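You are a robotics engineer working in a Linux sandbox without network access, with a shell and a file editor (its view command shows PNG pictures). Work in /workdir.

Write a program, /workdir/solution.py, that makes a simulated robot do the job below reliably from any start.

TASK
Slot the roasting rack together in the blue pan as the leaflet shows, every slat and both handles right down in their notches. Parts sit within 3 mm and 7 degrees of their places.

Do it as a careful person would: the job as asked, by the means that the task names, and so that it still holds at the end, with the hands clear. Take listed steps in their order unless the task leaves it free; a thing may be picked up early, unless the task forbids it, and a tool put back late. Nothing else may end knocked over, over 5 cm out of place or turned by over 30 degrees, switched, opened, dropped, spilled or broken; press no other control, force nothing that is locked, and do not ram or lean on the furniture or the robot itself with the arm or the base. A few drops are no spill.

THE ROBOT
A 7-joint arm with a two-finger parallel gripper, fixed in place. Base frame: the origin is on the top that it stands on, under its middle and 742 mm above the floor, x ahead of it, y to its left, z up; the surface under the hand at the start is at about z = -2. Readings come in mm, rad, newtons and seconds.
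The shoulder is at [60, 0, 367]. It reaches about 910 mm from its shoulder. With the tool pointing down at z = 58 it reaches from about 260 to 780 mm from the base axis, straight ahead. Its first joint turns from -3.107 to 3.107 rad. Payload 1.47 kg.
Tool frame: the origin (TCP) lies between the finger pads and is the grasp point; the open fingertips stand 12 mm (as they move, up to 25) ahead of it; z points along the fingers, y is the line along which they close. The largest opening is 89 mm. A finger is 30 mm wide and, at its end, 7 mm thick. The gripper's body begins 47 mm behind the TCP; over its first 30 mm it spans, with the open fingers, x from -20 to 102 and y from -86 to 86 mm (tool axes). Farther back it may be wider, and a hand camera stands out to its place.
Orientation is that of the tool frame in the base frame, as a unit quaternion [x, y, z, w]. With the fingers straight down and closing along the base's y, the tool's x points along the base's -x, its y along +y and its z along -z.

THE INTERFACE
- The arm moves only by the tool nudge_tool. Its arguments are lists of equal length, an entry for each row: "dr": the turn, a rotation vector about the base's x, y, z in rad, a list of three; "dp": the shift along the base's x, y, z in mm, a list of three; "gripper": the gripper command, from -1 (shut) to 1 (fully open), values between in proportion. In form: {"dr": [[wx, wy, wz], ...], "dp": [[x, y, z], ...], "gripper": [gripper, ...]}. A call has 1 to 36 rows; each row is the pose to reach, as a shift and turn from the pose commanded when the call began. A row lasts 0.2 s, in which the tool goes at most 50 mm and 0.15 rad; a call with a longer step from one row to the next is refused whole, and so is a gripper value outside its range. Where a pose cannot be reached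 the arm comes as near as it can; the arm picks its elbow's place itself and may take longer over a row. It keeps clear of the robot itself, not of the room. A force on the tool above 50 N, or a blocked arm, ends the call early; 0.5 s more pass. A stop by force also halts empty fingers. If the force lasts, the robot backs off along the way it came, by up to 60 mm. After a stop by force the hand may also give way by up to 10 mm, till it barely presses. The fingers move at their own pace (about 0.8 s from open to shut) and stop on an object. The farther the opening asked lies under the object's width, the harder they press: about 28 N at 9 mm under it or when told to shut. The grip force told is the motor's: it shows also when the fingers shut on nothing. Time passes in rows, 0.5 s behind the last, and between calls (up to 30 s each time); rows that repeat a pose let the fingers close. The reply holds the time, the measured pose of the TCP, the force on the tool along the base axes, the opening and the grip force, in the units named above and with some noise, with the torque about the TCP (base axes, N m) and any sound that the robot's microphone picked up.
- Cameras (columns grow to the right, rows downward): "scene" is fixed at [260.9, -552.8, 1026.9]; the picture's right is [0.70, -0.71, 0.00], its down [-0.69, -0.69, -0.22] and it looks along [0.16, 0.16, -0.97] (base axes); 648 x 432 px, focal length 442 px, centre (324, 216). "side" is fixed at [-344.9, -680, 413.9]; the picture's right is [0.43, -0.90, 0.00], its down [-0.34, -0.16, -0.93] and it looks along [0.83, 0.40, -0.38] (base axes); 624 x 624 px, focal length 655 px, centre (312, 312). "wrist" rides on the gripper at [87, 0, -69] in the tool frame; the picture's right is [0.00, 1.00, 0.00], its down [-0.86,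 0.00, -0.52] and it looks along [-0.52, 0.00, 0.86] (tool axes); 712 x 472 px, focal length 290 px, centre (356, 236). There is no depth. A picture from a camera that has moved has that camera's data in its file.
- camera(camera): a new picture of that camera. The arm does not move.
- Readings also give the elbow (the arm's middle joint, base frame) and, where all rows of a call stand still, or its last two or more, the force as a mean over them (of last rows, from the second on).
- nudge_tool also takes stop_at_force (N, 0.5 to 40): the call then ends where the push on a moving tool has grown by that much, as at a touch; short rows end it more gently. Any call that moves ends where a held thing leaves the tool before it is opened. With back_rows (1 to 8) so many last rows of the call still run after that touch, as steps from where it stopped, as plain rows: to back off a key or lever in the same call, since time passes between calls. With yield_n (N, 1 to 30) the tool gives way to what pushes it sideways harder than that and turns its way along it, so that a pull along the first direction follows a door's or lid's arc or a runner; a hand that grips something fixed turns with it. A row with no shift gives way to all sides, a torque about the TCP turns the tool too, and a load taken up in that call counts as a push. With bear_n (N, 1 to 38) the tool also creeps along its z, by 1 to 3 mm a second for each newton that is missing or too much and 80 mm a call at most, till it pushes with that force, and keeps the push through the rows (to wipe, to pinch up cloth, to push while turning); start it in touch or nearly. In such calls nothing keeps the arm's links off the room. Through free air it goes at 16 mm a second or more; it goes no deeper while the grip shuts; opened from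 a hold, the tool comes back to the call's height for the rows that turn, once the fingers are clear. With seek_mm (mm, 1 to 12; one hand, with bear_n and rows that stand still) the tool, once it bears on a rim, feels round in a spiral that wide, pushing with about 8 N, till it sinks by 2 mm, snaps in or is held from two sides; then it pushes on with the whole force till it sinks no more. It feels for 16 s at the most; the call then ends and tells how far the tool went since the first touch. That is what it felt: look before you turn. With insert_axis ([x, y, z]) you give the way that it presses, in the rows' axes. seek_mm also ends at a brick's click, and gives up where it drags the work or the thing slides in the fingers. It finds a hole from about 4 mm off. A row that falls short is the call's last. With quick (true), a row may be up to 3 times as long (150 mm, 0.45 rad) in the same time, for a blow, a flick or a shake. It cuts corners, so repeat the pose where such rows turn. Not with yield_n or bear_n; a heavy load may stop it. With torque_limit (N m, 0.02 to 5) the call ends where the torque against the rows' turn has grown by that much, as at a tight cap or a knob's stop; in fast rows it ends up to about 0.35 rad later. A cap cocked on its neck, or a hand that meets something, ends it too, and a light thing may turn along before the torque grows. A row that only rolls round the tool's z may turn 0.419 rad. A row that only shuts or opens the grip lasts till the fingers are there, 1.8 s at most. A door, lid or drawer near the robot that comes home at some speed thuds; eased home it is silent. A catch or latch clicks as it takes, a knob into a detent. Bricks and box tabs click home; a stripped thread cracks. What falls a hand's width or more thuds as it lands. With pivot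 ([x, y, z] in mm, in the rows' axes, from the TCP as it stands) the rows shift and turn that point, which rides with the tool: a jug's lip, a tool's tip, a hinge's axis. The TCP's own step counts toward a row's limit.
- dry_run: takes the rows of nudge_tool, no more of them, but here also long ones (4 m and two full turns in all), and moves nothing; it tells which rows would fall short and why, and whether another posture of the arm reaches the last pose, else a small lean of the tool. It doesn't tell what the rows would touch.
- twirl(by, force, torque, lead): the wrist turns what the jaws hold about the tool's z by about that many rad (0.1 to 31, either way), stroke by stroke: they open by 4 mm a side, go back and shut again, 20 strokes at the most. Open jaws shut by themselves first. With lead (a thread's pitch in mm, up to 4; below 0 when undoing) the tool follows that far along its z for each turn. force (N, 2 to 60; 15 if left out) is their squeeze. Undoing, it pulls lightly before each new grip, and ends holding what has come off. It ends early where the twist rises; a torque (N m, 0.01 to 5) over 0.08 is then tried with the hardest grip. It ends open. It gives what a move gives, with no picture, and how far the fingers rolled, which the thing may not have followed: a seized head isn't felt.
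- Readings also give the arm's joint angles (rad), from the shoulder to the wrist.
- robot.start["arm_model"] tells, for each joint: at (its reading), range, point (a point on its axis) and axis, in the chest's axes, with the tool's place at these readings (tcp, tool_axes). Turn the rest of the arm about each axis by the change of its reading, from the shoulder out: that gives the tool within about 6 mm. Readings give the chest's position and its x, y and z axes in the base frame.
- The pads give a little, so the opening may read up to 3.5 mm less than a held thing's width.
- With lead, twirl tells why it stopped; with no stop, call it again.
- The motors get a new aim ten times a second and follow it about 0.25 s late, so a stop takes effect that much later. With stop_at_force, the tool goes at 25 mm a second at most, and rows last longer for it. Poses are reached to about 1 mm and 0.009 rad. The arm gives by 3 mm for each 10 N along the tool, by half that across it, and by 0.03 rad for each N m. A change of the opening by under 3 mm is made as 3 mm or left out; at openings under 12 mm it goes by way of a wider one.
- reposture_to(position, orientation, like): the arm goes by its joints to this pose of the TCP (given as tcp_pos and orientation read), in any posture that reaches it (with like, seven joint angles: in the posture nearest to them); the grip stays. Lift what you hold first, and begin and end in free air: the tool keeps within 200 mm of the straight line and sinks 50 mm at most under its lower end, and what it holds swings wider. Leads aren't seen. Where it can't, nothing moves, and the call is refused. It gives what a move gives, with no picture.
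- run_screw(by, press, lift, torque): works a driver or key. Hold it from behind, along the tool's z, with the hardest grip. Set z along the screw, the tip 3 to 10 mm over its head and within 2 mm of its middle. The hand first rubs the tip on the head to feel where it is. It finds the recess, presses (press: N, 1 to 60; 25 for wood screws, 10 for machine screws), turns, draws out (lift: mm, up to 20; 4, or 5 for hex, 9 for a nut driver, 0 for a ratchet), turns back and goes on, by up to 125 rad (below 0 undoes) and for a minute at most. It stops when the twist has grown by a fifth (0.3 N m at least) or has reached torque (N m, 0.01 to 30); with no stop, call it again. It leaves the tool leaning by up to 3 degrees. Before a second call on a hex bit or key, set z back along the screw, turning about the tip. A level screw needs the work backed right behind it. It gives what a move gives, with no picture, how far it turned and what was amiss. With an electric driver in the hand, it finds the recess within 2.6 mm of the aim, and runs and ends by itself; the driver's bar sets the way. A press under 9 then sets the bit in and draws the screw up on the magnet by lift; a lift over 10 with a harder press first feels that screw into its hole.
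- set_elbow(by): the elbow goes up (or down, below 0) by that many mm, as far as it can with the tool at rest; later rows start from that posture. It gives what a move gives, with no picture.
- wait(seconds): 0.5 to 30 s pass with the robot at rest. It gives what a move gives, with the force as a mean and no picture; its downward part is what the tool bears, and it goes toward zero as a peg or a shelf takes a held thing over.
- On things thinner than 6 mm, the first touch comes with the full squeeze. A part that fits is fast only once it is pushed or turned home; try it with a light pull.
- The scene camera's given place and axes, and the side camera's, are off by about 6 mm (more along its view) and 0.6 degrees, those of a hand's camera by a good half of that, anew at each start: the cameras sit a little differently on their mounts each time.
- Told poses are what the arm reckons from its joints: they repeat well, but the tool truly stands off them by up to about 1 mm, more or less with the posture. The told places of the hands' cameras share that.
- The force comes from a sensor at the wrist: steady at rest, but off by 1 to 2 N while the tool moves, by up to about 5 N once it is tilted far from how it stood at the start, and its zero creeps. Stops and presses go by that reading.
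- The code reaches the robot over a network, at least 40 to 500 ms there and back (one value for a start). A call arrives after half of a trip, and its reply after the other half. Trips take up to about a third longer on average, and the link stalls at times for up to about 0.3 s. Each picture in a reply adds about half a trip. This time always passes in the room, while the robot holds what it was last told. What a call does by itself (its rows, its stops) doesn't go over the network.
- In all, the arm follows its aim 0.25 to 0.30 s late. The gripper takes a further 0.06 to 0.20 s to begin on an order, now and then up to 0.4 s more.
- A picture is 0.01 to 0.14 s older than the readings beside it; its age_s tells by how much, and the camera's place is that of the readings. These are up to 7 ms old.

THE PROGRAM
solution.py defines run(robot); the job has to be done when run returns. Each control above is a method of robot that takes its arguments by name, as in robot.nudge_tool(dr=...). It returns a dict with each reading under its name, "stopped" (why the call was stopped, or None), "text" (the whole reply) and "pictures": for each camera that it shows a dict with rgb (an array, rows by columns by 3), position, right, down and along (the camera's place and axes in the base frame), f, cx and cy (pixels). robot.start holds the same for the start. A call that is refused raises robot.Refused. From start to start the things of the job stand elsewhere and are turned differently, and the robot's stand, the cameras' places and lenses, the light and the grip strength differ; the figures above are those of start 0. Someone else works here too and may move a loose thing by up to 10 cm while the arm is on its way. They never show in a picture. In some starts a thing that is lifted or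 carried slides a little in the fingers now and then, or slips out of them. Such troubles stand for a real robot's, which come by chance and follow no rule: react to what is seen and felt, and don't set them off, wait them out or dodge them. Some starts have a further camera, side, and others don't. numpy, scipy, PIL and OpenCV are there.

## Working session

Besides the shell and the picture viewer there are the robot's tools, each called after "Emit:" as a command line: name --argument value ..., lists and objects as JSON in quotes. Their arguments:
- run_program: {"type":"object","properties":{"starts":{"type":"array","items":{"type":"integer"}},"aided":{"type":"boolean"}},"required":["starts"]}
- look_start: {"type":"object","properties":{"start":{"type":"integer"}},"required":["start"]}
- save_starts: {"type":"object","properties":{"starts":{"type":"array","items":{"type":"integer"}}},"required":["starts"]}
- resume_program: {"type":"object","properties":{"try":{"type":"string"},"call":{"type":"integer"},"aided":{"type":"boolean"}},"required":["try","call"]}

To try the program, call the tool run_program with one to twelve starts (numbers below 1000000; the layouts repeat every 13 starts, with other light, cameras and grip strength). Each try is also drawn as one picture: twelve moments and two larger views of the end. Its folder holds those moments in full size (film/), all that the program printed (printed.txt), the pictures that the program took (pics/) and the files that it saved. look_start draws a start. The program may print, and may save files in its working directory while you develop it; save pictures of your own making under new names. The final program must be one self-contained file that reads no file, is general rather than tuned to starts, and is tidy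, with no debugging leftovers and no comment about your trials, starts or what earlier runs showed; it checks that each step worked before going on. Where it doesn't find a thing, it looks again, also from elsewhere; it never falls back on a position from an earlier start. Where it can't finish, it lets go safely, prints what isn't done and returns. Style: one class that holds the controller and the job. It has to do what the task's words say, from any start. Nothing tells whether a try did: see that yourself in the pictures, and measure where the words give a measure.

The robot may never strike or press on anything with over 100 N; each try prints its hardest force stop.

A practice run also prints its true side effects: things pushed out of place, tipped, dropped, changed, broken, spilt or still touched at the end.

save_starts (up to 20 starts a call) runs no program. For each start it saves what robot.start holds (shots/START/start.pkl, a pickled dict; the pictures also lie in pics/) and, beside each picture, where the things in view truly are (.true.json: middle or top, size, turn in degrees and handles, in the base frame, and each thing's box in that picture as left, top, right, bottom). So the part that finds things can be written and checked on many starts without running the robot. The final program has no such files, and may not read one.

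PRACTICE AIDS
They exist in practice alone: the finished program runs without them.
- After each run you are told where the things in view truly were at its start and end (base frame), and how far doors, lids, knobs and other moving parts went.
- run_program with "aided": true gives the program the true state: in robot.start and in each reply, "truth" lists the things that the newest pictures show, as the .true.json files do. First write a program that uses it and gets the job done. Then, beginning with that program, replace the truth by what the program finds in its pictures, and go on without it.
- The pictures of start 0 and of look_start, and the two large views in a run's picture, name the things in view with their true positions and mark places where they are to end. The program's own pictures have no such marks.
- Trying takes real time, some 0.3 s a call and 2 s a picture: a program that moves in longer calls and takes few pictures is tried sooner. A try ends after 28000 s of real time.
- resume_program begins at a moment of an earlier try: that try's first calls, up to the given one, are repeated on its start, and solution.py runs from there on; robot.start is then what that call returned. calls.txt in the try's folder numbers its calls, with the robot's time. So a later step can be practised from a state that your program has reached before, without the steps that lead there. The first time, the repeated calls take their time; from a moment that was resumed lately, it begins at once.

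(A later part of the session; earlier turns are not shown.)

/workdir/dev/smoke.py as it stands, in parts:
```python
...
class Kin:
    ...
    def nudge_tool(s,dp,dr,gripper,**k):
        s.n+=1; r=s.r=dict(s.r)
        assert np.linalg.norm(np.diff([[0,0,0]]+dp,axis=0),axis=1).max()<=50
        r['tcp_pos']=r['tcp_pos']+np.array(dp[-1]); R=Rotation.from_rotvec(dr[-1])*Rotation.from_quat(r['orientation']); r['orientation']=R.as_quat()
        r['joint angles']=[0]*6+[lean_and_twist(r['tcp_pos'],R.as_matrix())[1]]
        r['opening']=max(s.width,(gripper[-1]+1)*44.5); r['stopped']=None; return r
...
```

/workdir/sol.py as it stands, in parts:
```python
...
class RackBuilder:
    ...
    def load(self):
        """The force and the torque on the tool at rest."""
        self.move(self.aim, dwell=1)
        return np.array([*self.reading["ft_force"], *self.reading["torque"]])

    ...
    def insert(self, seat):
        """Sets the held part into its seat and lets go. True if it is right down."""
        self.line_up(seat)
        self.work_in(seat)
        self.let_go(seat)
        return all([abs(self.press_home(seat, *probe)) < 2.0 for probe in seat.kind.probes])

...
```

```bash
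cd /workdir && sed -n 1250,1620p sol.py
```

```text
        for kept, scales in ((3, np.geomspace(1.4, 0.15, 7)), (1, [0.15])):
            origins = np.vstack([origins[:kept], origins[:kept] + rots[:kept, :, 2] * kind.top[0]])
            rots = np.vstack([rots[:kept], rots[:kept] * [1, -1, -1]])
            origins, rots, scores = self.improve(views, kind, origins, rots, scales)
            self.note("located", scores.round(), np.degrees(np.arccos(rots[:, 2, 2])).round())  # DEV
        if scores[0] < 1000:
            return None
        return SimpleNamespace(kind=kind, origin=origins[0], rot=rots[0])

    def search(self, kind):
        """Looks for a stray part from all sides: where it was last, then on the pan and boards."""
        self.jaws = MAX_OPENING
        for near in [self.last_seen] + [thing.pose for thing in self.things]:
            point = within([*near[:2], self.table + 165], EASY_REACH[0], farthest(165))
            views = []
            first = 1 if lean_and_twist(self.aim, self.aim_rot)[1] > 0 else -1
            for twist in first * np.linspace(2.2, -2.2, 4):
                self.travel(point, upright(bearing(point) - twist), height=0.0)
                views.append(self.look())
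            for thing in self.things:
                if np.linalg.norm((thing.pose - near)[:2]) < 260:
                    if not self.find_again(thing, *views) or (thing is self.pan
                                                              and not self.fit_rim(views)):
                        self.inspect(thing)
            part = self.locate(kind, views, near)
            if part:
                middle, ahead = part.origin + part.rot[:, 2] * kind.crown / 2, part.rot[:, 0]
                self.last_seen = np.array([*middle[:2], np.arctan2(ahead[1], ahead[0])])
                return part
        raise Unfinished("a fallen %s is not to be found" % kind.name)

    # ---------------------------------------------------------------- picking a fallen part up

    def holders(self):
        """The blocks on the boards and the sockets in the pan, two for each part."""
        holders = [SimpleNamespace(thing=board, pose=shifted(board.pose, [0, slot.y, 0]),
                                   floor=BOARD_TOP, height=board.block_height, empty=not slot.kind,
                                   span=(BLOCK_AT - 7, BLOCK_AT + 7))
                   for board in self.things[1:] for slot in board.slots]
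        return holders + [SimpleNamespace(thing=self.pan, floor=PAN_FLOOR, height=PLATE.entry,
                                          pose=shifted(self.pan.pose, [*seat.at[:2], seat.yaw]),
                                          empty=not seat.done, span=(85.0, 114.0))
                          for seat in self.seats[:2]]

    def obstacles(self):
        """Points on the pan's rim, the holders and the standing parts."""
        points = [self.world(self.pan.pose, outline(np.subtract(RIM_HALF, inset), 80)[0]
                             + UP * RIM_HEIGHT) for inset in (0, 5)]
        points += [self.world(pose, skin(kind, 4.0)[0] + UP * foot)
                   for kind, pose, foot in self.standing_parts()]
        for holder in self.holders():
            tops = grid(np.outer((-1, 1), np.linspace(*holder.span, 4)).ravel(),
                        np.linspace(-HOLDER_HALF, HOLDER_HALF, 4), holder.floor + holder.height)
            points.append(self.world(holder.pose, tops.reshape(-1, 3)))
        return np.vstack(points)

    def height_over_floor(self, points):
        """How far points are above the table, the board or the pan's floor beneath them."""
        heights = points[:, 2] - self.table
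        for thing in self.things:
            inside = (np.abs(relative(thing.pose, points)[:, :2]) < np.add(thing.half, 1)).all(1)
            heights = heights - inside * (PAN_FLOOR if thing is self.pan else BOARD_TOP)
        return heights

    def way_to_floor(self, point, rot, opening):
        """How far the hand can go ahead till a fingertip meets the floor."""
        tips = grid((-15, 15), np.outer((-1, 1), opening / 2 + np.array([0, 7])).ravel(),
                    fingertip(opening)).reshape(-1, 3)
        return self.height_over_floor(point + tips @ rot.T).min() / -rot[2, 2]

    def crowding(self, point, rot):
        """A cost for the camera and the back of the hand being near things that aren't known."""
        spots = point + np.array([[102, 0, -60], [-60, 0, -90]]) @ rot.T
        return 0.2 * np.clip(-self.room(spots), 0, 60).sum()

    @staticmethod
    def tool_axes_along(part, leans, pitches=(0.0,)):
        """Orientations of the tool with its x axis along a part, and how much each is tilted."""
        for ahead in (part.rot[:, 0], -part.rot[:, 0]):
            across = np.cross(-UP, ahead) / np.hypot(*ahead[:2])
            rot = np.column_stack([ahead, across, np.cross(ahead, across)])
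            for lean, pitch in product(leans, pitches):
                yield rot @ turn([lean, pitch, 0]), np.hypot(lean, pitch)

    @staticmethod
    def section(part, along, rot):
        """A cut through a part as the tool meets it: its middle, its width, how far past the
        middle the fingertips must and may go, and a cost for what shutting them will do."""
        kind, rise = part.kind, part.rot[:, 2] @ rot
        if kind is HANDLE:
            middle = part.origin + part.rot @ [along, 0, RED_HEIGHT]
            return middle, kind.thick, 4.0, FINGERTIP, 10 * np.arccos(-rise[2])
        height = np.interp(abs(along) + 15, (0, kind.half), kind.top)
        middle = part.origin + part.rot @ [along, 0, height / 2]
        _, width, depth = np.abs(rise) * (height - kind.thick)
        slope = np.degrees(np.arcsin(np.clip(-rise[2], -1, 1)))
        cost = np.interp(slope, (-60, -35, -20, 20, 40, 60, 90), (30, 45, 12, 10, 15, 3, 0))
        if abs(slope) < 52:
            return middle, width + kind.thick, depth / 2 - 1, depth / 2 + 6, cost
        deepest = kind.crown + FINGERTIP - kind.grip - 1.5
        return middle, width + kind.thick, 9 - depth / 2, deepest - depth / 2, cost

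    def plan_grasp(self, part, obstacles):
        """The best way to take a stray part, by its middle if possible. None if there is none."""
        reach = 22 if part.kind is HANDLE else part.kind.half - 14
        plans = []
        for rot, lean in self.tool_axes_along(part, (0, 0.08, -0.08, 0.25, -0.25, 0.45, -0.45)):
            rise = part.rot[:, 2] @ rot
            roll = np.arctan2(-rise[1], -rise[2])
            later = min(cost for cost, _ in self.walls(roll)) if part.kind is HANDLE else 0
            for along in np.linspace(-reach, reach, 9):
                middle, width, least, most, cost = self.section(part, along, rot)
                cost += later + 40 * lean + 0.3 * abs(along) + 40 * (abs(along) > 30)
                for left, right in ((4, 4), (4, 1.5), (1.5, 4), (1.5, 1.5)):
                    jaws = max(width + left + right, 12.5)
                    point = middle + rot @ [0, (left - right) / 2, -fingertip(jaws)]
                    floor = self.way_to_floor(point, rot, jaws)
                    for depth in np.unique(np.minimum([least + 3, most], floor)):
                        goal = point + depth * rot[:, 2]
                        room = clearance(goal, rot, jaws, obstacles) if depth >= least else 0
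                        if room > 0.3:
                            plans.append(SimpleNamespace(
                                point=goal, rot=rot, jaws=jaws, roll=roll, middle=middle,
                                along=along * np.sign(rot[:, 0] @ part.rot[:, 0]),
                                spare=depth - least, grounded=depth == floor,
                                cost=cost + strain(goal, rot) + self.crowding(goal, rot)
                                + 6 * max(0, 3 - room) + 3 * (8 - left - right)
                                + 0.5 * (most - depth)))
        return min((plan for plan in plans if plan.cost < np.inf), key=lambda plan: plan.cost,
                   default=None)

    def seize(self, part, grasp, obstacles):
        """Shuts the fingers on a stray part and lifts it out. False if that doesn't work."""
        kind, down = part.kind, grasp.rot[:, 2]
        self.note('seize', grasp.point, np.degrees(lean_and_twist(grasp.point, grasp.rot)[0]), grasp.jaws, grasp.along, np.degrees(grasp.roll), grasp.spare, grasp.cost)  # DEV
        self.jaws = grasp.jaws
        self.travel(grasp.point - 70 * down, grasp.rot, height=165.0)
        self.move(grasp.point - 35 * down, step=12)
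        self.move(grasp.point + 3 * grasp.grounded * down, step=3, stop_at_force=4)
        self.note('down', (self.tool()[0] - grasp.point) @ grasp.rot, self.reading['ft_force'])  # DEV
        if (grasp.point - self.tool()[0]) @ down < grasp.spare + 1.5:
            self.set_jaws(0.0)
            self.note('shut', self.reading['opening'], self.reading['ft_force'])  # DEV
            if self.grips(kind.thick, grasp.jaws - kind.thick):
                sunk = (grasp.middle - self.tool()[0]) @ down
                height = sunk + (RED_HEIGHT if kind is HANDLE else kind.crown / 2 - 2)
                self.held, self.off_grip = kind, np.array([grasp.along, 0, height - kind.grip])
                start = self.aim
                if not (self.move(start + self.way_out(part, obstacles), step=4, stop_at_force=12)
                        or self.move(self.aim + UP * 50, step=5, stop_at_force=12)):
                    return True
                self.move(start, step=5, stop_at_force=20)
                self.forget_hold()
            self.set_jaws(grasp.jaws)
        self.move(self.aim - 70 * down, step=15)
        return False

    @staticmethod
    def way_out(part, obstacles):
        """A first lift that also draws a part from under whatever hangs over it."""
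        points = part.origin + contour(part.kind, 4.0)[0] @ part.rot.T
        across = np.cross(UP, part.rot[:, 0])
        above = obstacles[:, None, 2] > points[:, 2] + 3

        def cost(shift):
            apart = np.linalg.norm((obstacles[:, None] - points - shift * across)[above, :2], axis=1)
            return 0.1 * abs(shift) - apart.min(initial=4.0)

        return min((0, 5, -5, 10, -10, 16, -16), key=cost) * across + UP * 12

    def pushes(self, part, way, obstacles):
        """Ways for the shut fingers to push a part that far along: cost, start, end, orientation."""
        ahead = np.sign(way) * part.rot[:, 0] * [1, 1, 0]
        for (rot, tilt), share, aside in product(
                self.tool_axes_along(part, (0, 0.2, -0.2), (0, 0.3, -0.3)), (0.1, 0.5, 0.9), (0, 5, -5)):
            behind = [-np.sign(way) * (part.kind.half + 24), 0, share * part.kind.top[1]]
            start = part.origin + part.rot @ behind + rot @ [0, aside, 7 - FINGERTIP]
            path = start + np.outer(np.linspace(0, abs(way) + 9, 4), ahead)
            path[:, 2] += max(0, *(1 - self.way_to_floor(point, rot, 0.0) for point in path))
            room = min(clearance(point, rot, 0.0, obstacles) for point in path)
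            cost = (40 * tilt + abs(aside) + 8 * abs(share - 0.5) + 30 * max(0, 2 - room)
                    + max(strain(point, rot) for point in path) + self.crowding(start, rot))
            yield cost, path[0], path[-1], rot

    def shove(self, part, obstacles):
        """Pushes a part along its length, so that an end comes free to be taken."""
        plans = []
        for way in (35, -35, 50, -50, 70, -70):
            ahead = part.rot[:, 0] * [1, 1, 0]
            moved = SimpleNamespace(kind=part.kind, origin=part.origin + way * ahead, rot=part.rot)
            grasp = self.plan_grasp(moved, obstacles)
            tip = moved.origin + np.sign(way) * part.kind.half * ahead
            if grasp:
                plans += [(cost + grasp.cost + max(0, -self.room(tip[None])[0]), *push)
                          for cost, *push in self.pushes(part, way, obstacles) if cost < np.inf]
        if not plans:
            raise Unfinished("the fingers cannot get at a fallen %s" % part.kind.name)
        _, start, end, rot = min(plans, key=lambda plan: plan[0])
        self.note('!! shove', (end - start) @ rot, _)  # DEV
        self.jaws = 0.0
        self.travel(start + UP * 70, rot, height=165.0)
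        self.move(start, step=5, stop_at_force=5)
        self.move(self.aim + end - start, step=5, stop_at_force=10)
        self.move(self.aim + 0.05 * (start - end))
        self.move(self.aim - 70 * rot[:, 2], step=15)

    def make_room(self, part):
        """Slides the pan and the boards away from a part that lies on the table among them."""
        across = np.cross(UP, heading(self.pan.pose[2]))
        self.rearrange([(thing, thing.pose + 28 * np.sign((thing.pose - part.origin) @ across) * across)
                        for thing in self.things], 12.0)

    def hover_at_holder(self, aside, lowest=0.0):
        """Carries the held part over an empty holder, that far toward the tool's y from its
        slot. Tells the holder and where the tool is once its fingertips are on the floor."""
        opening = self.reading["opening"] + 4
        obstacles, plans = self.obstacles(), []
        for holder in self.holders():
            for flip in (0, np.pi) if holder.empty and holder.height >= lowest else ():
                pose = holder.pose + [0, 0, flip]
                point = self.world(pose, [self.off_grip[0], -aside, holder.floor + fingertip(opening)])
                rot = upright(pose[2])
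                cost = (strain(point, rot) + 0.1 * np.linalg.norm(point - self.aim)
                        + 3 * np.linalg.norm(turn_between(self.aim_rot, rot))
                        + 25 * max(0, 2 - clearance(point, rot, opening, obstacles)))
                plans.append((cost, holder, point, rot))
        cost, holder, point, rot = min(plans, key=lambda plan: plan[0])
        if cost == np.inf:
            raise Unfinished("there is no place to stand a fallen %s up" % self.held.name)
        self.note('holder', holder.thing.name, point, cost)  # DEV
        far = np.linalg.norm((point - self.aim)[:2]) + 150 * np.linalg.norm(turn_between(self.aim_rot, rot))
        self.travel(np.array([*point[:2], max(self.aim[2], point[2] + 45)]), rot,
                    self.headroom() + 45 if far > 110 else 0.0)
        return holder, point

    def loosen(self, slack):
        self.forget_hold()
        self.set_jaws(max(self.reading["opening"] + slack, 13.0))

    def lay_aside(self):
        """Lays the held part down where there is room to take it afresh, on its side."""
        topple = self.grips(self.held.thick)
        _, point = self.hover_at_holder(-6.0 * topple)
        self.lower_to(point[2], 4)
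        self.loosen(6)
        if topple:
            self.move(self.aim + UP * 6 + 16 * self.aim_rot[:, 1], step=4, stop_at_force=10)
        self.move(self.aim + UP * 60, step=12)

    def stand_up(self, side):
        """Stands a part up that is held by its edges, with its foot to that side. It is laid on
        a holder, taken again with the fingertips right down, and let tip over the holder's
        shoulder. Then the shutting fingers push its foot under it."""
        kind, along = self.held, self.off_grip[0]
        balanced, beyond = kind.balance - kind.crown / 2, 0.19 * kind.balance
        holder, point = self.hover_at_holder(side * (balanced + HOLDER_HALF + beyond), kind.crown / 4)
        across = side * self.aim_rot[:, 1]
        self.move(self.aim - (beyond + 6) * across)
        self.lower_to(point[2] - 4, 4)
        self.loosen(5)
        floor = point[2] - 4 + self.lower_to(point[2] - 4, 4)
        self.move(np.array([*self.aim[:2], floor + 1.5]))
        self.set_jaws(0.0)
        self.note('regrip', floor - point[2], self.reading['opening'], self.reading['ft_force'])  # DEV
        self.move(np.array([*point[:2], floor + 2.0]), step=3)
        self.loosen(3.5)
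        self.move(np.array([*point[:2], floor - 1.0]), step=1.5)
        slopes = np.radians(np.arange(30, 90, 5))
        overhang = (kind.crown * np.cos(slopes) - kind.thick * np.sin(slopes)
                    - 2 * holder.height / np.tan(slopes)).max() / 2 + 0.7
        self.move(self.aim - (balanced + beyond + overhang) * across, step=3)
        self.set_jaws(0.0)
        self.note('flipped', self.reading['opening'], self.reading['ft_force'])  # DEV
        if self.grips(kind.thick):
            self.held, self.off_grip = kind, np.array([along, 0, FINGERTIP - kind.grip - 1])
            self.move(self.aim + (overhang + 3) * across + UP * 5, step=3)
        else:
            self.loosen(6)
        self.move(self.aim + UP * 55, step=8)
        return self.held is not None

    def walls(self, roll):
        """The poses beside the plates' free ends against which a handle can be turned back
        from that roll in the fingers, each with its cost."""
        walls = []
        for seat in self.seats[-2:]:
            side = np.sign(seat.at[1])
            pose = shifted(self.pan.pose, [9, side * (PLATE.half + 1.5), np.pi * (side * roll < 0)])
            if not seat.done:
                cost = strain(self.world(pose, UP * 110), upright(pose[2]))
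                walls.append((min(cost, 100) * (abs(roll) > 0.06), pose))
        return walls

    def right_handle(self, roll):
        """Swings a handle that is held by its red grip till it hangs straight down: its lower
        edge rests against the plates' ends while the hand goes over it in an arc."""
        _, pose = min(self.walls(roll), key=lambda wall: wall[0])
        side, lean = np.sign(roll), np.clip(abs(roll) - 0.9, 0, 0.6)

        def station(share, push):
            angle = share * (abs(roll) - lean)
            rot = upright(pose[2]) @ turn([side * share * lean, 0, 0])
            red = self.world(pose, [self.off_grip[0], side * (RED_HEIGHT * np.sin(angle) - push),
                                    52 + RED_HEIGHT * np.cos(angle)])
            return red - self.off_grip[2] * rot[:, 2], rot

        point, rot = station(1.0, -8.0)
        self.travel(point + UP * 40, rot, self.headroom() + 80)
        self.move(point, step=5, stop_at_force=8)
        for share in np.linspace(1, 0, int(abs(roll) / 0.15) + 2):
            stopped = self.move(*station(share, 2.0), step=4, stop_at_force=12)
            self.note('arc', share, stopped, self.reading['ft_force'], self.reading['torque'] @ self.aim_rot)  # DEV
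        self.move(*station(0.0, -4.0))
        self.move(self.aim + UP * 50, step=12)

    def retrieve(self, kind):
        """Gets a stray part back into the hand, upright."""
        cramped = 2
        for _ in range(12):
            part = self.search(kind)
            obstacles = self.obstacles()
            obstacles = obstacles[np.linalg.norm((obstacles - part.origin) @ part.rot[:, 1:], axis=1) < 150]
            grasp = self.plan_grasp(part, obstacles)
            lowest = (part.origin + contour(kind, 10.0)[0] @ part.rot.T)[:, 2].min() - self.table
            inside = (np.abs(relative(self.pan.pose, part.origin)[:2]) < RIM_HALF).all()
            if cramped and lowest < 7 and not inside and (grasp is None or grasp.cost > 45):
                cramped -= 1
                self.note('!! room')  # DEV
                self.make_room(part)
            elif grasp is None:
                self.shove(part, obstacles)
            elif not self.seize(part, grasp, obstacles):
                self.note('!! missed')  # DEV
            elif kind is HANDLE:
                if abs(grasp.roll) > 0.06:
                    self.right_handle(grasp.roll)
                return
            elif abs(grasp.along) > 30 or (self.grips(kind.thick) and abs(grasp.roll) > np.pi / 2):
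                self.note('!! aside')  # DEV
                self.lay_aside()
            elif self.grips(kind.thick) or self.stand_up(np.sign(grasp.roll)):
                return
        raise Unfinished("a fallen %s could not be picked up" % kind.name)

    # ---------------------------------------------------------------- the job

    def build(self):
        self.survey()
        self.bring_into_reach()
        for seat in self.seats:
            if not seat.done:  # DEV
                self.fit_part(seat)
        self.rearrange([(thing, thing.pose - thing.slid) for thing in self.things], 12.0)
        for seat in self.seats[-2:]:
            self.straighten(seat)

    def withdraw(self):
        self.move(np.array([*self.aim[:2], max(self.aim[2], self.table + CARRY_HEIGHT)]))

    def run(self):
        try:
            self.build()
            print("The rack is slotted together.")
        except (Unfinished, self.robot.Refused) as trouble:
            missing = [seat.kind.name for seat in self.seats if not seat.done]
            print("Not done: %s. Still to go in: %s." % (trouble, ", ".join(missing) or "nothing"))
        self.withdraw()


def run(robot):
    RackBuilder(robot).run()
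```

```bash
cd /workdir && cat dev/wrap.py dev/drop.py dev/one.py dev/data.py dev/ed.py dev/mk.py; cat dev/lg; ls runs | tail -30
```

```text
# ======================= development wrapper =======================
import pickle, sys, time, traceback, base64, zlib, copy
np.set_printoptions(suppress=True, precision=2, linewidth=200)
RESUME = None
ENTRY = None


class Dev(RackBuilder):
    def __init__(self, robot):
        self.log, self.shots, self.states, self.calls = [], [], [], 0
        outer = self
        self.truths = []

        class Spy:
            start, Refused = robot.start, robot.Refused

            def __getattr__(self, name):
                def call(**k):
                    outer.calls += 1
                    r = getattr(robot, name)(**k)
                    outer.last_reply = r
                    outer.watch(r)
                    return r
                return call
        spy = Spy()
        if 'wrist' not in spy.start['pictures']:
            spy.start = {**spy.start, **spy.camera(camera='wrist')}
        super().__init__(spy)
        self.t0 = time.process_time()

    def note(self, *words):
        def f(w):
            if isinstance(w, (float, np.floating)):
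                return '%.2f' % w
            if isinstance(w, (list, tuple)):
                return '[' + ' '.join(f(x) for x in w) + ']'
            if isinstance(w, np.ndarray):
                return f(w.tolist())
            return str(w)
        self.log.append('%4d %6.1f ' % (self.calls, self.reading.get('clock', 0)) + ' '.join(f(w) for w in words))
        with open('log.txt', 'a') as o:
            o.write(self.log[-1] + '\n')

    def watch(self, r):
        if r.get('stopped') and 'as asked' not in r['stopped']:
            self.note('STOP', r['stopped'][:110])
        T = r.get('truth')
        if not T or 'tcp_pos' not in r:
            return
        self.truths.append((self.calls, r['tcp_pos'], r['orientation'], r['opening'], r['ft_force'], r['torque'], T))
        if not getattr(self, 'held', None):
            self.rel = None
        else:
            tcp = np.array(r['tcp_pos']); rot = Rotation.from_quat(r['orientation']).as_matrix()
            c = [t for t in T if t['name'].endswith(self.held.name)]
            if c:
                t = min(c, key=lambda t: np.linalg.norm((np.array(t['centre']) - tcp) @ rot * [.3, 1, 1]))
                rel = np.array([*((np.array(t['centre']) - tcp) @ rot), t['tilt']])
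                old = self.__dict__.get("rel")
                if old is None or np.abs(rel - old).max() > 1.6:
                    self.rel = rel
                    self.note('TRUE in hand' if old is None else 'TRUE SHIFT', rel, r['opening'])

    def truly(self, seat):
        T = self.truths[-1][-1] if self.truths else None
        pans = [t for t in T or [] if 'pan' in t['name']]
        if pans:
            want = self.world(self.pan.pose, seat.at + UP * {'plate': 33, 'slat': 11, 'handle': 32.5}[seat.kind.name])
            t = min(T, key=lambda t: np.linalg.norm(t['centre'] - want))
            self.note('TRUE seat', (t['centre'] - want) @ turn(UP * (self.pan.pose[2] + seat.yaw)), t['tilt'], 'pan', pans[0]['centre'][:2] - self.pan.pose[:2])

    def state(self):
        skip = ('robot', 'log', 'shots', 'states', 'calls', 'last_reply', 'reading', 'surveys', 't0', 'room', 'truths')
        return pickle.dumps({k: v for k, v in self.__dict__.items() if k not in skip and not callable(v)})

    def look(self, camera='wrist'):
        view = super().look(camera)
        r = self.last_reply
        pic = dict(r['pictures'][camera])
        pic['rgb'] = cv2.imencode('.png', np.asarray(pic['rgb']))[1]
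        tag = sys._getframe(1).f_code.co_name
        self.note('LOOK', len(self.shots), tag, camera)
        self.shots.append(dict(tag=tag, cam=camera, pic=pic, last={k: v for k, v in self.reading.items() if k != 'pictures'},
                               truth=r.get('truth'), state=self.state(), call=self.calls))
        return view

    def fit_part(self, seat):
        self.note('=== PART', [s is seat for s in self.seats].index(True), seat.kind.name)
        self.states.append((self.calls, self.state()))
        try:
            return super().fit_part(seat)
        finally:
            self.truly(seat)

    def pick(self, kind):
        if self.__dict__.pop('stray', False):
            return self.retrieve(kind)
        return super().pick(kind)

    def search(self, kind):
        self.stray = True
        self.states.append((self.calls, self.state()))
        self.stray = False
        self.note('--- SEARCH', kind.name)
        part = super().search(kind)
        T = self.truths[-1][-1] if self.truths else None
        if T:
            c = part.origin + part.rot[:, 2] * {'plate': 33, 'slat': 11, 'handle': 32.5}[kind.name]
            t = min([t for t in T if t['name'].endswith(kind.name)], key=lambda t: np.linalg.norm(t['centre'] - c))
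            yaw = np.arctan2(part.rot[1, 0], part.rot[0, 0])
            self.note('TRUE part err', (c - t['centre']) @ turn(UP * yaw), 'yaw', (np.degrees(yaw) - t['yaw'] + 90) % 180 - 90, 'tilt', np.degrees(np.arccos(part.rot[2, 2])), t['tilt'], 'z', c[2] - self.table)
        return part

    def rearrange(self, *a, **k):
        self.note('=== REARRANGE')
        self.states.append((self.calls, self.state()))
        return super().rearrange(*a, **k)

    def restore(self, blob):
        self.__dict__.update(pickle.loads(blob))
        kinds = {k.name: k for k in (PLATE, SLAT, HANDLE)}
        for o in self.seats + self.slat_board.slots + self.plate_board.slots + [self]:
            for key, val in (vars(o).items() if o else ()):
                if getattr(val, 'name', None) in kinds:
                    setattr(o, key, kinds[val.name])

    def survey(self):
        if RESUME is None:
            return super().survey()
        self.restore(min((zlib.decompress(base64.b64decode(b)) for b in RESUME), key=lambda b: np.linalg.norm(pickle.loads(b)['aim'] - self.aim)))
        self.room = lambda p: np.full(p.shape[:-1], 50.0)
        self.slat_board.block_height, self.plate_board.block_height = 8.0, 12.0
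        if self.last_seen is None and self.aim[2] < 190 and self.jaws == 0:
            self.forget_hold()
            self.stray = True

    def bring_into_reach(self):
        if not self.__dict__.get('stray'):
            super().bring_into_reach()


def run(robot):
    d = Dev(robot)
    try:
        if ENTRY:
            ENTRY(d)
        else:
            d.run()
    except Exception:
        d.note(traceback.format_exc())
        print(traceback.format_exc()[-900:])
    print('calls', d.calls, 'clock', d.reading.get('clock'), 'cpu %.0f' % (time.process_time() - d.t0),
          '|', '; '.join(l[12:] for l in d.log if '!!' in l)[:700])
    pickle.dump(d.shots, open('shots.pkl', 'wb'))
    pickle.dump(d.states, open('states.pkl', 'wb'))
    pickle.dump(d.truths, open('truths.pkl', 'wb'))
# practice only: lets parts fall on purpose, to exercise the recovery
CHANCE = dict(plate=0.45, slat=0.3, handle=0.6)
FAR = 0.15
_pick = Dev.pick
def _dropping_pick(self, kind):
    _pick(self, kind)
    rng = np.random.default_rng([int(abs(x) * 10) for x in self.robot.start['tcp_pos']] + [sum(s.done for s in self.seats), SEED])
    if rng.random() > CHANCE[kind.name]:
        return
    toward = (self.pan.pose - self.aim) * [1, 1, 0]
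    far = rng.random() < FAR
    p = self.aim + self.aim_rot @ (rng.normal(size=3) * [4, 4, 0]) + (toward * rng.uniform(0.05, 1.1) if far else -UP * rng.uniform(0, 45))
    self.move(p, self.aim_rot @ turn(rng.normal(size=3) * [0.06, 0.02, 0.02]))
    self.note('!! DROP', kind.name, 'far' if far else '')
    self.set_jaws(kind.jaws + 8)
    self.forget_hold()
    self.move(self.aim + UP * 60)
    raise Slipped('dropped')
Dev.pick = _dropping_pick
SEED = 0
def ENTRY(d):
    d.survey()
    d.fit_part([s for s in d.seats if not s.done][0])
    d.withdraw()
"""all recorded search tours"""
from loc import *
import os
KINDS={k.name:k for k in (PLATE,SLAT,HANDLE)}
def tours(run):
    S=load(run); S=[s for s in S if s['tag']=='search']
    for i in range(0,len(S)-3,4):
        yield S[i:i+4]
def prepare(T,loud=False):
    b,_=at(T[-1],loud); V=[vw(b,s) for s in T]
    kind=[s for s in b.seats if not s.done][0].kind
    b.room=lambda p: np.full(p.shape[:-1], 50.0)
    return b,V,kind
def tour(run,call): return [T for T in tours(run) if T[0]['call']>call][0]
def strange_im(v): return cv2.resize(np.dstack([v.strange*120+128,v.strange*120+128,np.clip(np.linalg.norm(v.edges,axis=2)*150,0,255)]).astype(np.uint8),None,fx=2,fy=2)
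if __name__=='__main__':
    ims=[]
    for run,call in zip(sys.argv[1::2],sys.argv[2::2]):
        T=tour(run,int(call)); b,V,k=prepare(T,True)
        part=b.locate(k,V,b.last_seen); print(compare(part,T[-1]['truth']))
        ims+=[draw(b,v,s,part)[:760,200:1200] for v,s in zip(V,T)]+[strange_im(v)[:760,200:1200] for v in V]
    sheet(ims,4,'v/a.png',0.42)
import re
P='/workdir/sol.py'
def src(): return open(P).read()
def rep(a,b,n=1):
    s=src(); assert s.count(a)>=1,a; assert n==0 or s.count(a)==n,(s.count(a),a); open(P,'w').write(s.replace(a,b))
def meth(name,new):
    """replace method `name` with the text new ('' deletes)"""
    s=src(); m=re.search(r'^    def %s\(.*?(?=^    def |^    @|^    # ---|^\S|\Z)'%name,s,re.S|re.M); assert m,name
    tail='\n\n' if s[m.end():].startswith('    ') else '\n\n\n'
    open(P,'w').write(s[:m.start()]+(new.strip('\n')+tail if new else '')+s[m.end():])
"""python3 dev/mk.py [run_dir call]... [extra.py]: builds solution.py = sol.py + wrapper"""
import sys,pickle,base64,zlib
s=open('/workdir/sol.py').read()+open('/workdir/dev/wrap.py').read()
a=sys.argv[1:]
extra=[x for x in a if x.endswith('.py')]; a=[x for x in a if not x.endswith('.py')]
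blobs=[]
for run,call in zip(a[::2],a[1::2]):
    run=run if run.startswith('runs/') else 'runs/'+run
    st=dict(pickle.load(open(run+'/states.pkl','rb')))
    st.update({x['call']:x['state'] for x in pickle.load(open(run+'/shots.pkl','rb')) if x['call'] not in st})
    blobs.append(base64.b64encode(zlib.compress(st[int(call)])))
if blobs: s=s.replace('RESUME = None','RESUME = %r'%blobs)
for x in extra: s+='\n'+open(x).read()
open('/workdir/solution.py','w').write(s)
compile(s,'solution.py','exec')
#!/bin/bash
# dev/lg run [from to]: condensed log
grep -v -E "LOOK| rim | find | strain |TRUE in hand" /workdir/runs/$1/log.txt | awk -v a=${2:-0} -v b=${3:-99999} '$1+0>=a && $1+0<=b' | sed -E 's/^ *([0-9]+) +[0-9.]+/\1/; s/-?0\.00\b/0/g; s/([0-9]{2}\.[0-9])[0-9]/\1/g; s/\.0+\b//g' | cut -c1-${W:-150}
009_start4
009_start5
009_start7
009_start8
009_start9
010_start10
010_start11
010_start12
010_start13
010_start14
010_start15
010_start17
010_start18
010_start21
010_start6
010_start7
010_start9
011_start10
012_start10
013_start10
014_start10
015_start10
016_start0
016_start1
016_start2
016_start3
016_start4
016_start5
016_start6
016_start7
```

```bash
cd /workdir && cat dev/loc.py dev/off.py; for i in 0 1 2 3 4 5 6 7; do echo "== $i"; grep -E "DROP|TRUE part|slipped" runs/016_start$i/log.txt | sed -E 's/^ *([0-9]+) +[0-9.]+/\1/' | grep -v slipped | cut -c1-110 | head -24; done
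```

```text
"""helpers to draw a located part"""
from off import *
def draw(b,v,s,part,crop=True):
    im=(255*(s['pic']['rgb']/255.)**0.8).astype(np.uint8)
    im=cv2.resize(im,None,fx=2,fy=2,interpolation=cv2.INTER_CUBIC)
    if part:
        xs=np.arange(-part.kind.half,part.kind.half+.1,0.5); lo,up=profile(part.kind,xs)
        for y in (-1.5,1.5):
            P=np.vstack([np.c_[xs,0*xs+y,lo],np.c_[xs,0*xs+y,up][::-1]])@part.rot.T+part.origin
            px=(b.project(v,P)+.5)*2-.5
            cv2.polylines(im,[(px*16).astype(np.int32)],True,(0,255,0),1,cv2.LINE_AA,4)
    return im
def compare(part,truth):
    if part is None: return 'NONE'
    c=part.origin+part.rot[:,2]*{'plate':33,'slat':11,'handle':32.5}[part.kind.name]
    t=min([t for t in truth if t['name'].endswith(part.kind.name)],key=lambda t:np.linalg.norm(t['centre']-c))
    yaw=np.arctan2(part.rot[1,0],part.rot[0,0])
    return 'err %s yaw %.1f tilt %.0f true %d'%(((c-t['centre'])@turn(UP*yaw)).round(1),(np.degrees(yaw)-t['yaw']+90)%180-90,np.degrees(np.arccos(part.rot[2,2])),t['tilt'])
import sys,time,glob,json; sys.path.insert(0,'/workdir')
from geo import pickle,np,cv2,sheet
import sol
from sol import *
np.set_printoptions(suppress=True,precision=3,linewidth=170)
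START0=pickle.load(open('/workdir/shots/0/start.pkl','rb'))
class Fake:
    def __init__(s,start): s.start=start
def builder(reading,loud=True):
    b=RackBuilder(Fake(reading if 'pictures' in reading else START0)); b.reading=reading
    if loud: b.note=lambda *a:print('   ',*[round(float(x),2) if isinstance(x,(float,np.floating)) else x for x in a])
    return b
def vw(b,s):
    b.reading=s['last']; return b.view_of(s['pic'],s['cam'])
def load(run):
    S=pickle.load(open(glob.glob(f'/workdir/runs/{run}*')[0]+'/shots.pkl','rb'))
    for s in S:
        if s['pic']['rgb'].ndim<3: s['pic']['rgb']=cv2.imdecode(s['pic']['rgb'],1)
    return S
def at(s,loud=True):
    """builder in the state in which the shot was taken, and the view"""
    b=builder(s['last'],loud); b.__dict__.update(pickle.loads(s['state']))
    kinds={k.name:k for k in (PLATE,SLAT,HANDLE)}
    for o in b.seats+b.slat_board.slots+b.plate_board.slots+[b]:
        for key,val in (vars(o).items() if o else ()):
            if getattr(val,'name',None) in kinds: setattr(o,key,kinds[val.name])
    b.pan.slots=[]
    return b,vw(b,s)
== 0
119 !! DROP plate 
129 TRUE part err [92.81 -188.19 -20.08] yaw -86.32 tilt 59.32 4 z 23.82
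141 TRUE part err [152.97 -225.62 -40.51] yaw -85.21 tilt 94.93 4 z 3.39
153 TRUE part err [92.16 -270.10 -34.73] yaw -83.50 tilt 83.62 4 z 9.17
165 TRUE part err [47.24 -309.92 -16.93] yaw -79.12 tilt 48.26 4 z 26.97
177 TRUE part err [11.67 -355.09 -35.67] yaw -74.71 tilt 86.16 4 z 8.23
189 TRUE part err [-25.57 -396.53 -38.31] yaw -69.68 tilt 90.25 4 z 5.59
202 TRUE part err [61.23 -416.74 -37.45] yaw -68.48 tilt 87.09 4 z 6.45
214 TRUE part err [66.30 -428.91 -39.74] yaw -75.43 tilt 92.13 4 z 4.16
228 TRUE part err [147.32 -431.34 -33.45] yaw -83.39 tilt 78.82 4 z 10.45
== 1
67 !! DROP plate 
77 TRUE part err [-17.58 138.63 -40.88] yaw 24.05 tilt 83.56 0 z 3.72
106 TRUE part err [-17.81 -146.29 -7.52] yaw 8.42 tilt 129.51 4 z 37.08
126 TRUE part err [107.61 94.67 -24.90] yaw -80.63 tilt 95.95 4 z 19.70
153 TRUE part err [9.64 -139.32 13.64] yaw -2.87 tilt 63.17 4 z 58.24
167 TRUE part err [29.25 -140.76 -27.56] yaw -13.55 tilt 57.05 4 z 17.04
180 TRUE part err [-151.22 -97.18 14.78] yaw 31.57 tilt 79.33 4 z 59.38
194 TRUE part err [-11.51 -141.62 5.22] yaw 12.36 tilt 82.05 4 z 49.82
215 TRUE part err [-180.76 -93.65 11.82] yaw 35.97 tilt 107.10 4 z 56.42
239 TRUE part err [-291.69 273.77 -6.56] yaw -77.11 tilt 149.46 4 z 38.04
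251 TRUE part err [-354.55 263.35 -29.53] yaw -83.58 tilt 73.64 4 z 15.07
263 TRUE part err [-331.48 325.52 -32.82] yaw -79.95 tilt 80.57 4 z 11.78
277 TRUE part err [-294.02 403.24 -36.06] yaw -73.90 tilt 87.63 4 z 8.54
289 TRUE part err [-262.87 462.55 -34.20] yaw -70.14 tilt 84.78 4 z 10.40
301 TRUE part err [-191.13 524.07 -32.61] yaw -65.39 tilt 79.89 4 z 11.99
== 2
67 !! DROP plate 
77 TRUE part err [83.05 98.96 -25.47] yaw 38.46 tilt 125.42 0 z 19.53
99 TRUE part err [10.89 46.16 -30.35] yaw -9.95 tilt 111.77 0 z 14.65
130 TRUE part err [10.03 31.73 -43.49] yaw -14.79 tilt 91.30 0 z 1.51
151 TRUE part err [4.00 36.88 -43.63] yaw -19.11 tilt 92.31 0 z 1.37
164 TRUE part err [7.33 37.74 -40.80] yaw -19.30 tilt 95.09 0 z 4.20
177 TRUE part err [-3.71 3.52 -35.45] yaw -50.42 tilt 105.22 0 z 9.55
== 3
176 TRUE part err [1.14 0.90 -0.36] yaw 0.05 tilt 0.37 0 z 43.04
203 !! DROP slat 
213 TRUE part err [-0.29 2.44 -1.50] yaw 0.55 tilt 118.46 122 z 16.90
260 TRUE part err [1.41 1.64 -1.12] yaw -0.02 tilt 179.32 180 z 56.28
281 TRUE part err [-0.16 1.60 -0.41] yaw 0.28 tilt 118.29 118 z 16.99
323 !! DROP slat 
333 TRUE part err [-0.16 1.35 -1.01] yaw 0.11 tilt 3.13 3 z 26.39
361 !! DROP slat 
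371 TRUE part err [0.31 1.22 -0.20] yaw 0.21 tilt 117.42 117 z 21.20
392 TRUE part err [1.01 1.28 -1.49] yaw -0.34 tilt 61.09 58 z 16.91
405 TRUE part err [0.40 0.20 0.88] yaw -0.40 tilt 119.92 58 z 19.28
426 TRUE part err [0.80 -0.14 0.63] yaw -0.06 tilt 1.69 0 z 23.03
== 4
67 !! DROP plate 
77 TRUE part err [0.77 -0.51 0.84] yaw -0.23 tilt 80.04 80 z 29.14
92 TRUE part err [-0.56 0.02 1.46] yaw 0.58 tilt 43.03 44 z 37.76
148 !! DROP slat 
158 TRUE part err [0.29 -0.52 0.50] yaw 0.34 tilt 119.49 122 z 19.80
178 TRUE part err [-0.33 -0.64 0.40] yaw 0.35 tilt 119.42 58 z 19.70
191 TRUE part err [0.07 -0.91 0.31] yaw 0.37 tilt 120.31 58 z 19.61
211 TRUE part err [-0.16 0.01 0.69] yaw -0.14 tilt 119.37 122 z 19.99
231 TRUE part err [-0.13 -0.02 0.45] yaw -0.08 tilt 119.61 58 z 19.75
251 TRUE part err [0.16 0.09 0.91] yaw -0.11 tilt 119.83 122 z 20.21
271 TRUE part err [-0.43 0.02 0.67] yaw -0.06 tilt 119.22 58 z 19.97
291 TRUE part err [-0.13 -0.45 2.55] yaw -0.02 tilt 90.75 90 z 23.85
303 TRUE part err [-0.31 -0.66 2.31] yaw -0.02 tilt 88.36 90 z 23.61
315 TRUE part err [-0.17 -0.64 2.41] yaw -0.01 tilt 87.99 90 z 23.71
327 TRUE part err [-0.18 -0.51 2.74] yaw -0.05 tilt 87.59 90 z 24.04
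339 TRUE part err [-0.32 -0.49 2.50] yaw -0.03 tilt 88.56 90 z 23.80
== 5
110 !! DROP slat 
120 TRUE part err [-0.09 0.31 -0.86] yaw 0.48 tilt 0.43 0 z 21.74
222 TRUE part err [0.47 -0.48 -0.82] yaw 0.49 tilt 0.11 0 z 21.78
259 TRUE part err [0.68 0.19 -0.65] yaw 0.54 tilt 0.25 0 z 21.95
== 6
100 !! DROP plate far
112 TRUE part err [0.44 -1.02 0.98] yaw -0.46 tilt 22.25 22 z 44.38
132 TRUE part err [0.22 -1.73 0.18] yaw -0.05 tilt 76.31 77 z 33.58
196 !! DROP slat 
208 TRUE part err [0.10 -0.67 0.11] yaw 0.35 tilt 0.64 0 z 23.51
344 !! DROP handle 
354 TRUE part err [0.54 -1.25 0.20] yaw 0.10 tilt 3.24 3 z 44.60
395 TRUE part err [-0.29 0.13 -0.44] yaw 0.09 tilt 129.88 129 z 58.96
== 7
67 !! DROP plate 
77 TRUE part err [0.57 -0.21 -0.19] yaw -0.23 tilt 89.67 90 z 25.01
191 !! DROP slat 
201 TRUE part err [-0.68 0.21 0.96] yaw -0.71 tilt 0.72 0 z 32.16
252 !! DROP slat 
262 TRUE part err [-0.19 0.53 -0.14] yaw -0.84 tilt 123.63 122 z 19.06
282 TRUE part err [0.21 -0.34 -0.06] yaw -0.02 tilt 122.30 122 z 19.14
302 TRUE part err [0.27 -0.46 -0.09] yaw -0.40 tilt 122.17 122 z 19.11
322 TRUE part err [-0.11 -0.04 -0.39] yaw -0.86 tilt 122.36 122 z 18.81
342 TRUE part err [0.48 0.01 -0.22] yaw -0.41 tilt 122.32 122 z 18.98
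362 TRUE part err [-0.06 0.22 -0.28] yaw 0.05 tilt 121.68 122 z 18.92
382 TRUE part err [0.02 0.08 -0.14] yaw -0.36 tilt 121.62 122 z 19.06
402 TRUE part err [-0.09 -0.03 -0.16] yaw -0.75 tilt 121.57 122 z 19.04
422 TRUE part err [0.53 -0.11 -0.10] yaw -0.31 tilt 121.76 122 z 19.10
442 TRUE part err [-0.28 0.28 -0.24] yaw -0.87 tilt 121.67 122 z 18.96
462 TRUE part err [0.42 0.03 -0.17] yaw -0.15 tilt 121.59 122 z 19.03
482 TRUE part err [0.05 -0.29 -0.35] yaw -0.52 tilt 121.20 122 z 18.85
```

```bash
cd /workdir && dev/lg 016_start4 270 304; dev/lg 016_start7 455 470; python3 - <<'E'
import pickle,numpy as np
np.set_printoptions(suppress=True,precision=1,linewidth=200)
for run,a,b in (('016_start4',291,297),('016_start7',462,468)):
    T=pickle.load(open(f'/workdir/runs/{run}/truths.pkl','rb'))
    for t in T:
        if a<=t[0]<=b: print(t[0],np.array(t[1]),round(t[3],1),np.array(t[4]),np.array(t[5])*100)
E
```

```text
271 located [5977 5977 5976 5930 5928 5924] [119 120 119 60 60 60]
271 located [5977 5928] [119 60]
271 TRUE part err [-0.43 0.02 0.67] yaw -0.06 tilt 119.2 58 z 19.9
271 seize [82.1 -403.1 36.6] [-0.97 25.7 0] 16.9 0 -145 0.14 70.6
274 down [0.51 -0.14 0.69] [-0.60 1.20 1]
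275 shut 2.80 [-1.60 0.30 5.70]
277 !! aside
277 holder slat board [90.8 -403.5 32.1] 8.05
278 TRUE SHIFT [-0.29 -0.21 22.1 0] 2.80
283 --- SEARCH slat
291 located [7954 7952 7952 7613 7612 7611] [91 91 91 89 89 89]
291 located [7954 7611] [91 89]
291 TRUE part err [-0.13 -0.45 2.55] yaw -0.02 tilt 90.7 90 z 23.8
291 seize [79.5 -403.8 37.7] [-0.05 0 0] 30 0 -90.7 7 16.2
294 down [0.73 0.47 -8.50] [0.10 0.40 0.60]
295 !! missed
295 --- SEARCH slat
303 located [7979 7979 7977 7640 7638 7638] [88 88 89 93 92 92]
303 located [7980 7640] [88 92]
303 TRUE part err [-0.31 -0.66 2.31] yaw -0.02 tilt 88.3 90 z 23.6
303 seize [79.3 -403.6 37.4] [-0.17 -0.01 0] 29.9 0 -88.3 7 11.3
462 located [5356 5356 5342 4946 4944 4942] [122 122 121 59 58 59]
462 located [5357 4946] [122 58]
462 TRUE part err [0.42 0.03 -0.17] yaw -0.15 tilt 121.5 122 z 19
462 seize [723.3 -109.5 38.6] [-10.4 -9.79 0] 26.6 0 107.2 0.54 34.4
465 down [-0.01 1.10 0.71] [-1 0.60 2.50]
466 STOP stopped in row 2: the force on the tool passed its limit at 50 N (the readings are from after the stop); the c
466 shut 2.70 [0.40 1.50 2.40]
468 !! aside
468 holder slat board [731.2 -116.2 34.2] 9.41
469 TRUE SHIFT [-0.50 -0.19 20.4 180] 2.70
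292 [  79.7 -403.8  107.6] 29.6 [-0.1  0.5 -0.2] [-7. -1.  0.]
293 [  79.8 -403.5   72.4] 29.6 [ 0.2  0.8 -0.1] [-11.   4.   1.]
294 [  79.1 -404.6   46.3] 29.6 [0.1 0.4 0.6] [-12.   3.   1.]
295 [  79.1 -403.8  115.8] 29.6 [ 0.3  0.6 -0.3] [-9.  4.  0.]
296 [  79.4 -403.9  160.4] 88.8 [ 0.   0.4 -0.1] [-6.  1.  0.]
463 [711.4 -96.6 106.7] 26.1 [ 0.4  0.4 -0.7] [-8.  3. -3.]
464 [ 717.7 -103.    72.5] 26.1 [ 0.4  0.3 -0.4] [-6.  6. -4.]
465 [ 724.2 -110.5   38.2] 26.1 [-1.   0.6  2.5] [-6. 13. -2.]
466 [ 725.5 -109.2   40.3] 2.7 [0.4 1.5 2.4] [-5.  2. -1.]
467 [ 727.9 -113.5   50.3] 2.7 [ 0.2  0.5 -1.8] [-8.  2. -4.]
468 [ 728.  -113.7  100.5] 2.7 [ 0.4  0.3 -1.9] [-7.  5. -4.]
```

```bash
cd /workdir && ls runs/016_start4; grep -E "^ *(293|294|295|306)\b" runs/016_start4/calls.txt | cut -c1-400; python3 - <<'E'
import pickle,numpy as np,sys
sys.path.insert(0,'/workdir')
np.set_printoptions(suppress=True,precision=1,linewidth=200)
T=pickle.load(open(f'/workdir/runs/016_start4/truths.pkl','rb'))
for t in T:
    if t[0] in (294,306,318):
        print(t[0],np.array(t[1]),t[2])
        for o in t[-1]:
            if 'slat' in o['name'] and t[0]==294: print('   ',o)
st=pickle.load(open('/workdir/runs/016_start4/states.pkl','rb'))
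print(pickle.loads(st[-1][1])['table'])
E
```

```text
calls.txt
film
film.png
log.txt
pics
printed.txt
shots.pkl
solution.py
states.pkl
truths.pkl
293 638.6 s nudge_tool
294 641.6 s nudge_tool
295 643.2 s nudge_tool
306 672.1 s nudge_tool
294 [  79.1 -404.6   46.3] [0.72, -0.694, -0.001, 0.002]
    {'name': 'steel slat', 'centre': [-101.0, -409.0, 18.0], 'size': [228.0, 3.0, 22.0], 'yaw': 92.0, 'tilt': 0, 'foot_top_z': [7.0, 29.0]}
    {'name': 'steel slat', 'centre': [-70.0, -408.0, 18.0], 'size': [228.0, 3.0, 22.0], 'yaw': 92.0, 'tilt': 0, 'foot_top_z': [7.0, 29.0]}
    {'name': 'steel slat', 'centre': [-39.0, -407.0, 18.0], 'size': [228.0, 3.0, 22.0], 'yaw': 92.0, 'tilt': 0, 'foot_top_z': [7.0, 29.0]}
    {'name': 'steel slat', 'centre': [-8.0, -412.0, 18.0], 'size': [228.0, 3.0, 22.0], 'yaw': 91.0, 'tilt': 0, 'foot_top_z': [7.0, 29.0]}
    {'name': 'steel slat', 'centre': [23.0, -405.0, 18.0], 'size': [228.0, 3.0, 22.0], 'yaw': 92.0, 'tilt': 0, 'foot_top_z': [7.0, 29.0]}
    {'name': 'steel slat', 'centre': [54.0, -405.0, 18.0], 'size': [228.0, 3.0, 22.0], 'yaw': 92.0, 'tilt': 0, 'foot_top_z': [7.0, 29.0]}
    {'name': 'steel slat', 'centre': [80.0, -404.0, 17.0], 'size': [228.0, 3.0, 22.0], 'yaw': 92.0, 'tilt': 90, 'foot_top_z': [15.0, 18.0]}
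    {'name': 'slat board', 'centre': [-8.0, -406.0, 5.0], 'size': [235.0, 260.0, 20.0], 'yaw': 2.0, 'tilt': 0, 'foot_top_z': [-5.0, 15.0]}
306 [  79.  -404.    46.5] [0.72, -0.694, -0.001, 0.001]
318 [  79.2 -404.1   46.5] [0.72, -0.694, 0.002, 0.001]
-4.300019479073077
```

```bash
cd /workdir && cat > solution.py <<'E'
import numpy as np
def run(robot):
    g=2*30/89-1
    r=robot.nudge_tool(dp=[[0,0,-3*i] for i in range(1,14)],dr=[[0,0,0]]*13,gripper=[g]*13,stop_at_force=4)
    print(r['text'][:900])
    robot.camera(camera='wrist')
    for i in range(6):
        r=robot.nudge_tool(dp=[[0,0,-1.5]]*2,dr=[[0,0,0]]*2,gripper=[g]*2)
        print(r['tcp_pos'],r['ft_force'],r['torque'],r['stopped'])
E
```

```text
(no output)
```

Emit:
resume_program --try "016_start4" --call 293

```text
start 4: the program ran to its end; ended at 648 s after 8 calls; force stops 0; side effects: rack slat6 is still touched; picture: runs/017_start4/film.png
truly, at the start (base frame, mm): blue roasting pan middle [431.0, -364.0, 13.0], turned 168.0 degrees; notched plate middle [760.0, -383.0, 40.0], turned 92.0 degrees; notched plate middle [810.0, -382.0, 40.0], turned 92.0 degrees; red lifting handle middle [660.0, -386.0, 40.0], turned 92.0 degrees; steel slat middle [20.0, -368.0, 18.0], turned 90.0 degrees; steel slat middle [51.0, -368.0, 18.0], turned 90.0 degrees; steel slat middle [82.0, -368.0, 18.0], turned 90.0 degrees; steel slat middle [113.0, -368.0, 18.0], turned 90.0 degrees; steel slat middle [144.0, -368.0, 18.0], turned 90.0 degrees; steel slat middle [175.0, -367.0, 18.0], turned 90.0 degrees; steel slat middle [206.0, -367.0, 18.0], turned 90.0 degrees; red lifting handle middle [710.0, -384.0, 40.0], turned 92.0 degrees; slat board middle [113.0, -368.0,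 5.0], turned 0.0 degrees; rack leaflet middle [466.0, -95.0, 128.0], turned 0.0 degrees
truly, at the end (base frame, mm): blue roasting pan middle [292.0, -351.0, 13.0], turned 168.0 degrees; notched plate middle [199.0, -331.0, 32.0], turned 78.0 degrees; notched plate middle [385.0, -370.0, 32.0], turned 78.0 degrees; red lifting handle middle [515.0, -345.0, 40.0], turned 90.0 degrees; steel slat middle [-101.0, -409.0, 18.0], turned 92.0 degrees; steel slat middle [-70.0, -408.0, 18.0], turned 92.0 degrees; steel slat middle [-39.0, -407.0, 18.0], turned 92.0 degrees; steel slat middle [-8.0, -412.0, 18.0], turned 91.0 degrees; steel slat middle [23.0, -405.0, 18.0], turned 92.0 degrees; steel slat middle [54.0, -405.0, 18.0], turned 92.0 degrees; steel slat middle [80.0, -404.0, 17.0], turned 92.0 degrees; red lifting handle middle [565.0, -345.0, 40.0], turned 90.0 degrees; slat board middle [-8.0, -407.0, 5.0], turned 2.0 degrees
clock: 641.5
tcp_pos: [79.0, -404.3, 46.3]
orientation: [0.719, -0.695, 0.0, 0.002]
ft_force: [0.0, 0.6, 0.3]
torque: [-0.09, 0.01, 0.0]
opening: 29.6
finger_force: 0.0
joint angles: [-1.508, 0.449, -0.012, 2.461, 0.007, 0.23, 0.01]
elbow: [70.0, -174.0, 608.0]
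joints allow a turn about the tool's z of: [3.84, -3.84]
chest position: [-0.0, 0.2, 366.9]
chest axes: [[1.0, 0.0, 0.0], [0.0, 1.0, 0.0], [0.0, 0.0, 1.0]]
stopped in row 11: the force on the tool changed by as much as was asked; the commanded pose now lies on the row's line, as far along as the tool got
[79.0, -404.3, 46.3] [0.0, 1.6, 2.8] [-0.1, 0.07, -0.02] None
[78.8, -404.4, 46.3] [0.1, 3.4, 8.2] [-0.02, 0.2, -0.04] None
[79.0, -404.5, 46.3] [0.3, 3.1, 9.9] [-0.06, 0.28, -0.08] None
[79.0, -404.5, 46.2] [0.8, 5.2, 14.7] [-0.03, 0.35, -0.1] None
[78.8, -404.5, 46.1] [0.8, 6.3, 17.4] [-0.01, 0.45, -0.1] None
[79.4, -404.6, 46.0] [1.0, 8.3, 22.5] [0.03, 0.61, -0.15] None
```

```bash
cd /workdir && cat > solution.py <<'E'
import numpy as np
def run(robot):
    g=2*30/89-1
    def go(d,step=30,**k):
        n=int(np.linalg.norm(d)/step)+1
        rows=[(np.array(d)*(i+1)/n).tolist() for i in range(n)]
        if not k: rows+=rows[-1:]*2
        return robot.nudge_tool(dp=rows,dr=[[0,0,0]]*len(rows),gripper=[g]*len(rows),**k)
    r=go([0,0,10])
    for t in (3,5,6,7,8,9,10,11,12,13,14,16):
        p=np.array(r['tcp_pos'])
        r=go([-102.5-14.8-t-p[0],-409-p[1],0])
        r=go([0,0,62-r['tcp_pos'][2]])
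        r=go([0,0,-32],2,stop_at_force=3)
        p=r['tcp_pos']
        print('t %.1f  back %.1f'%(-102.5-14.8-p[0],29-(p[2]-24.4)),r['ft_force'])
        r=go([0,0,35])
E
```

```text
(no output)
```

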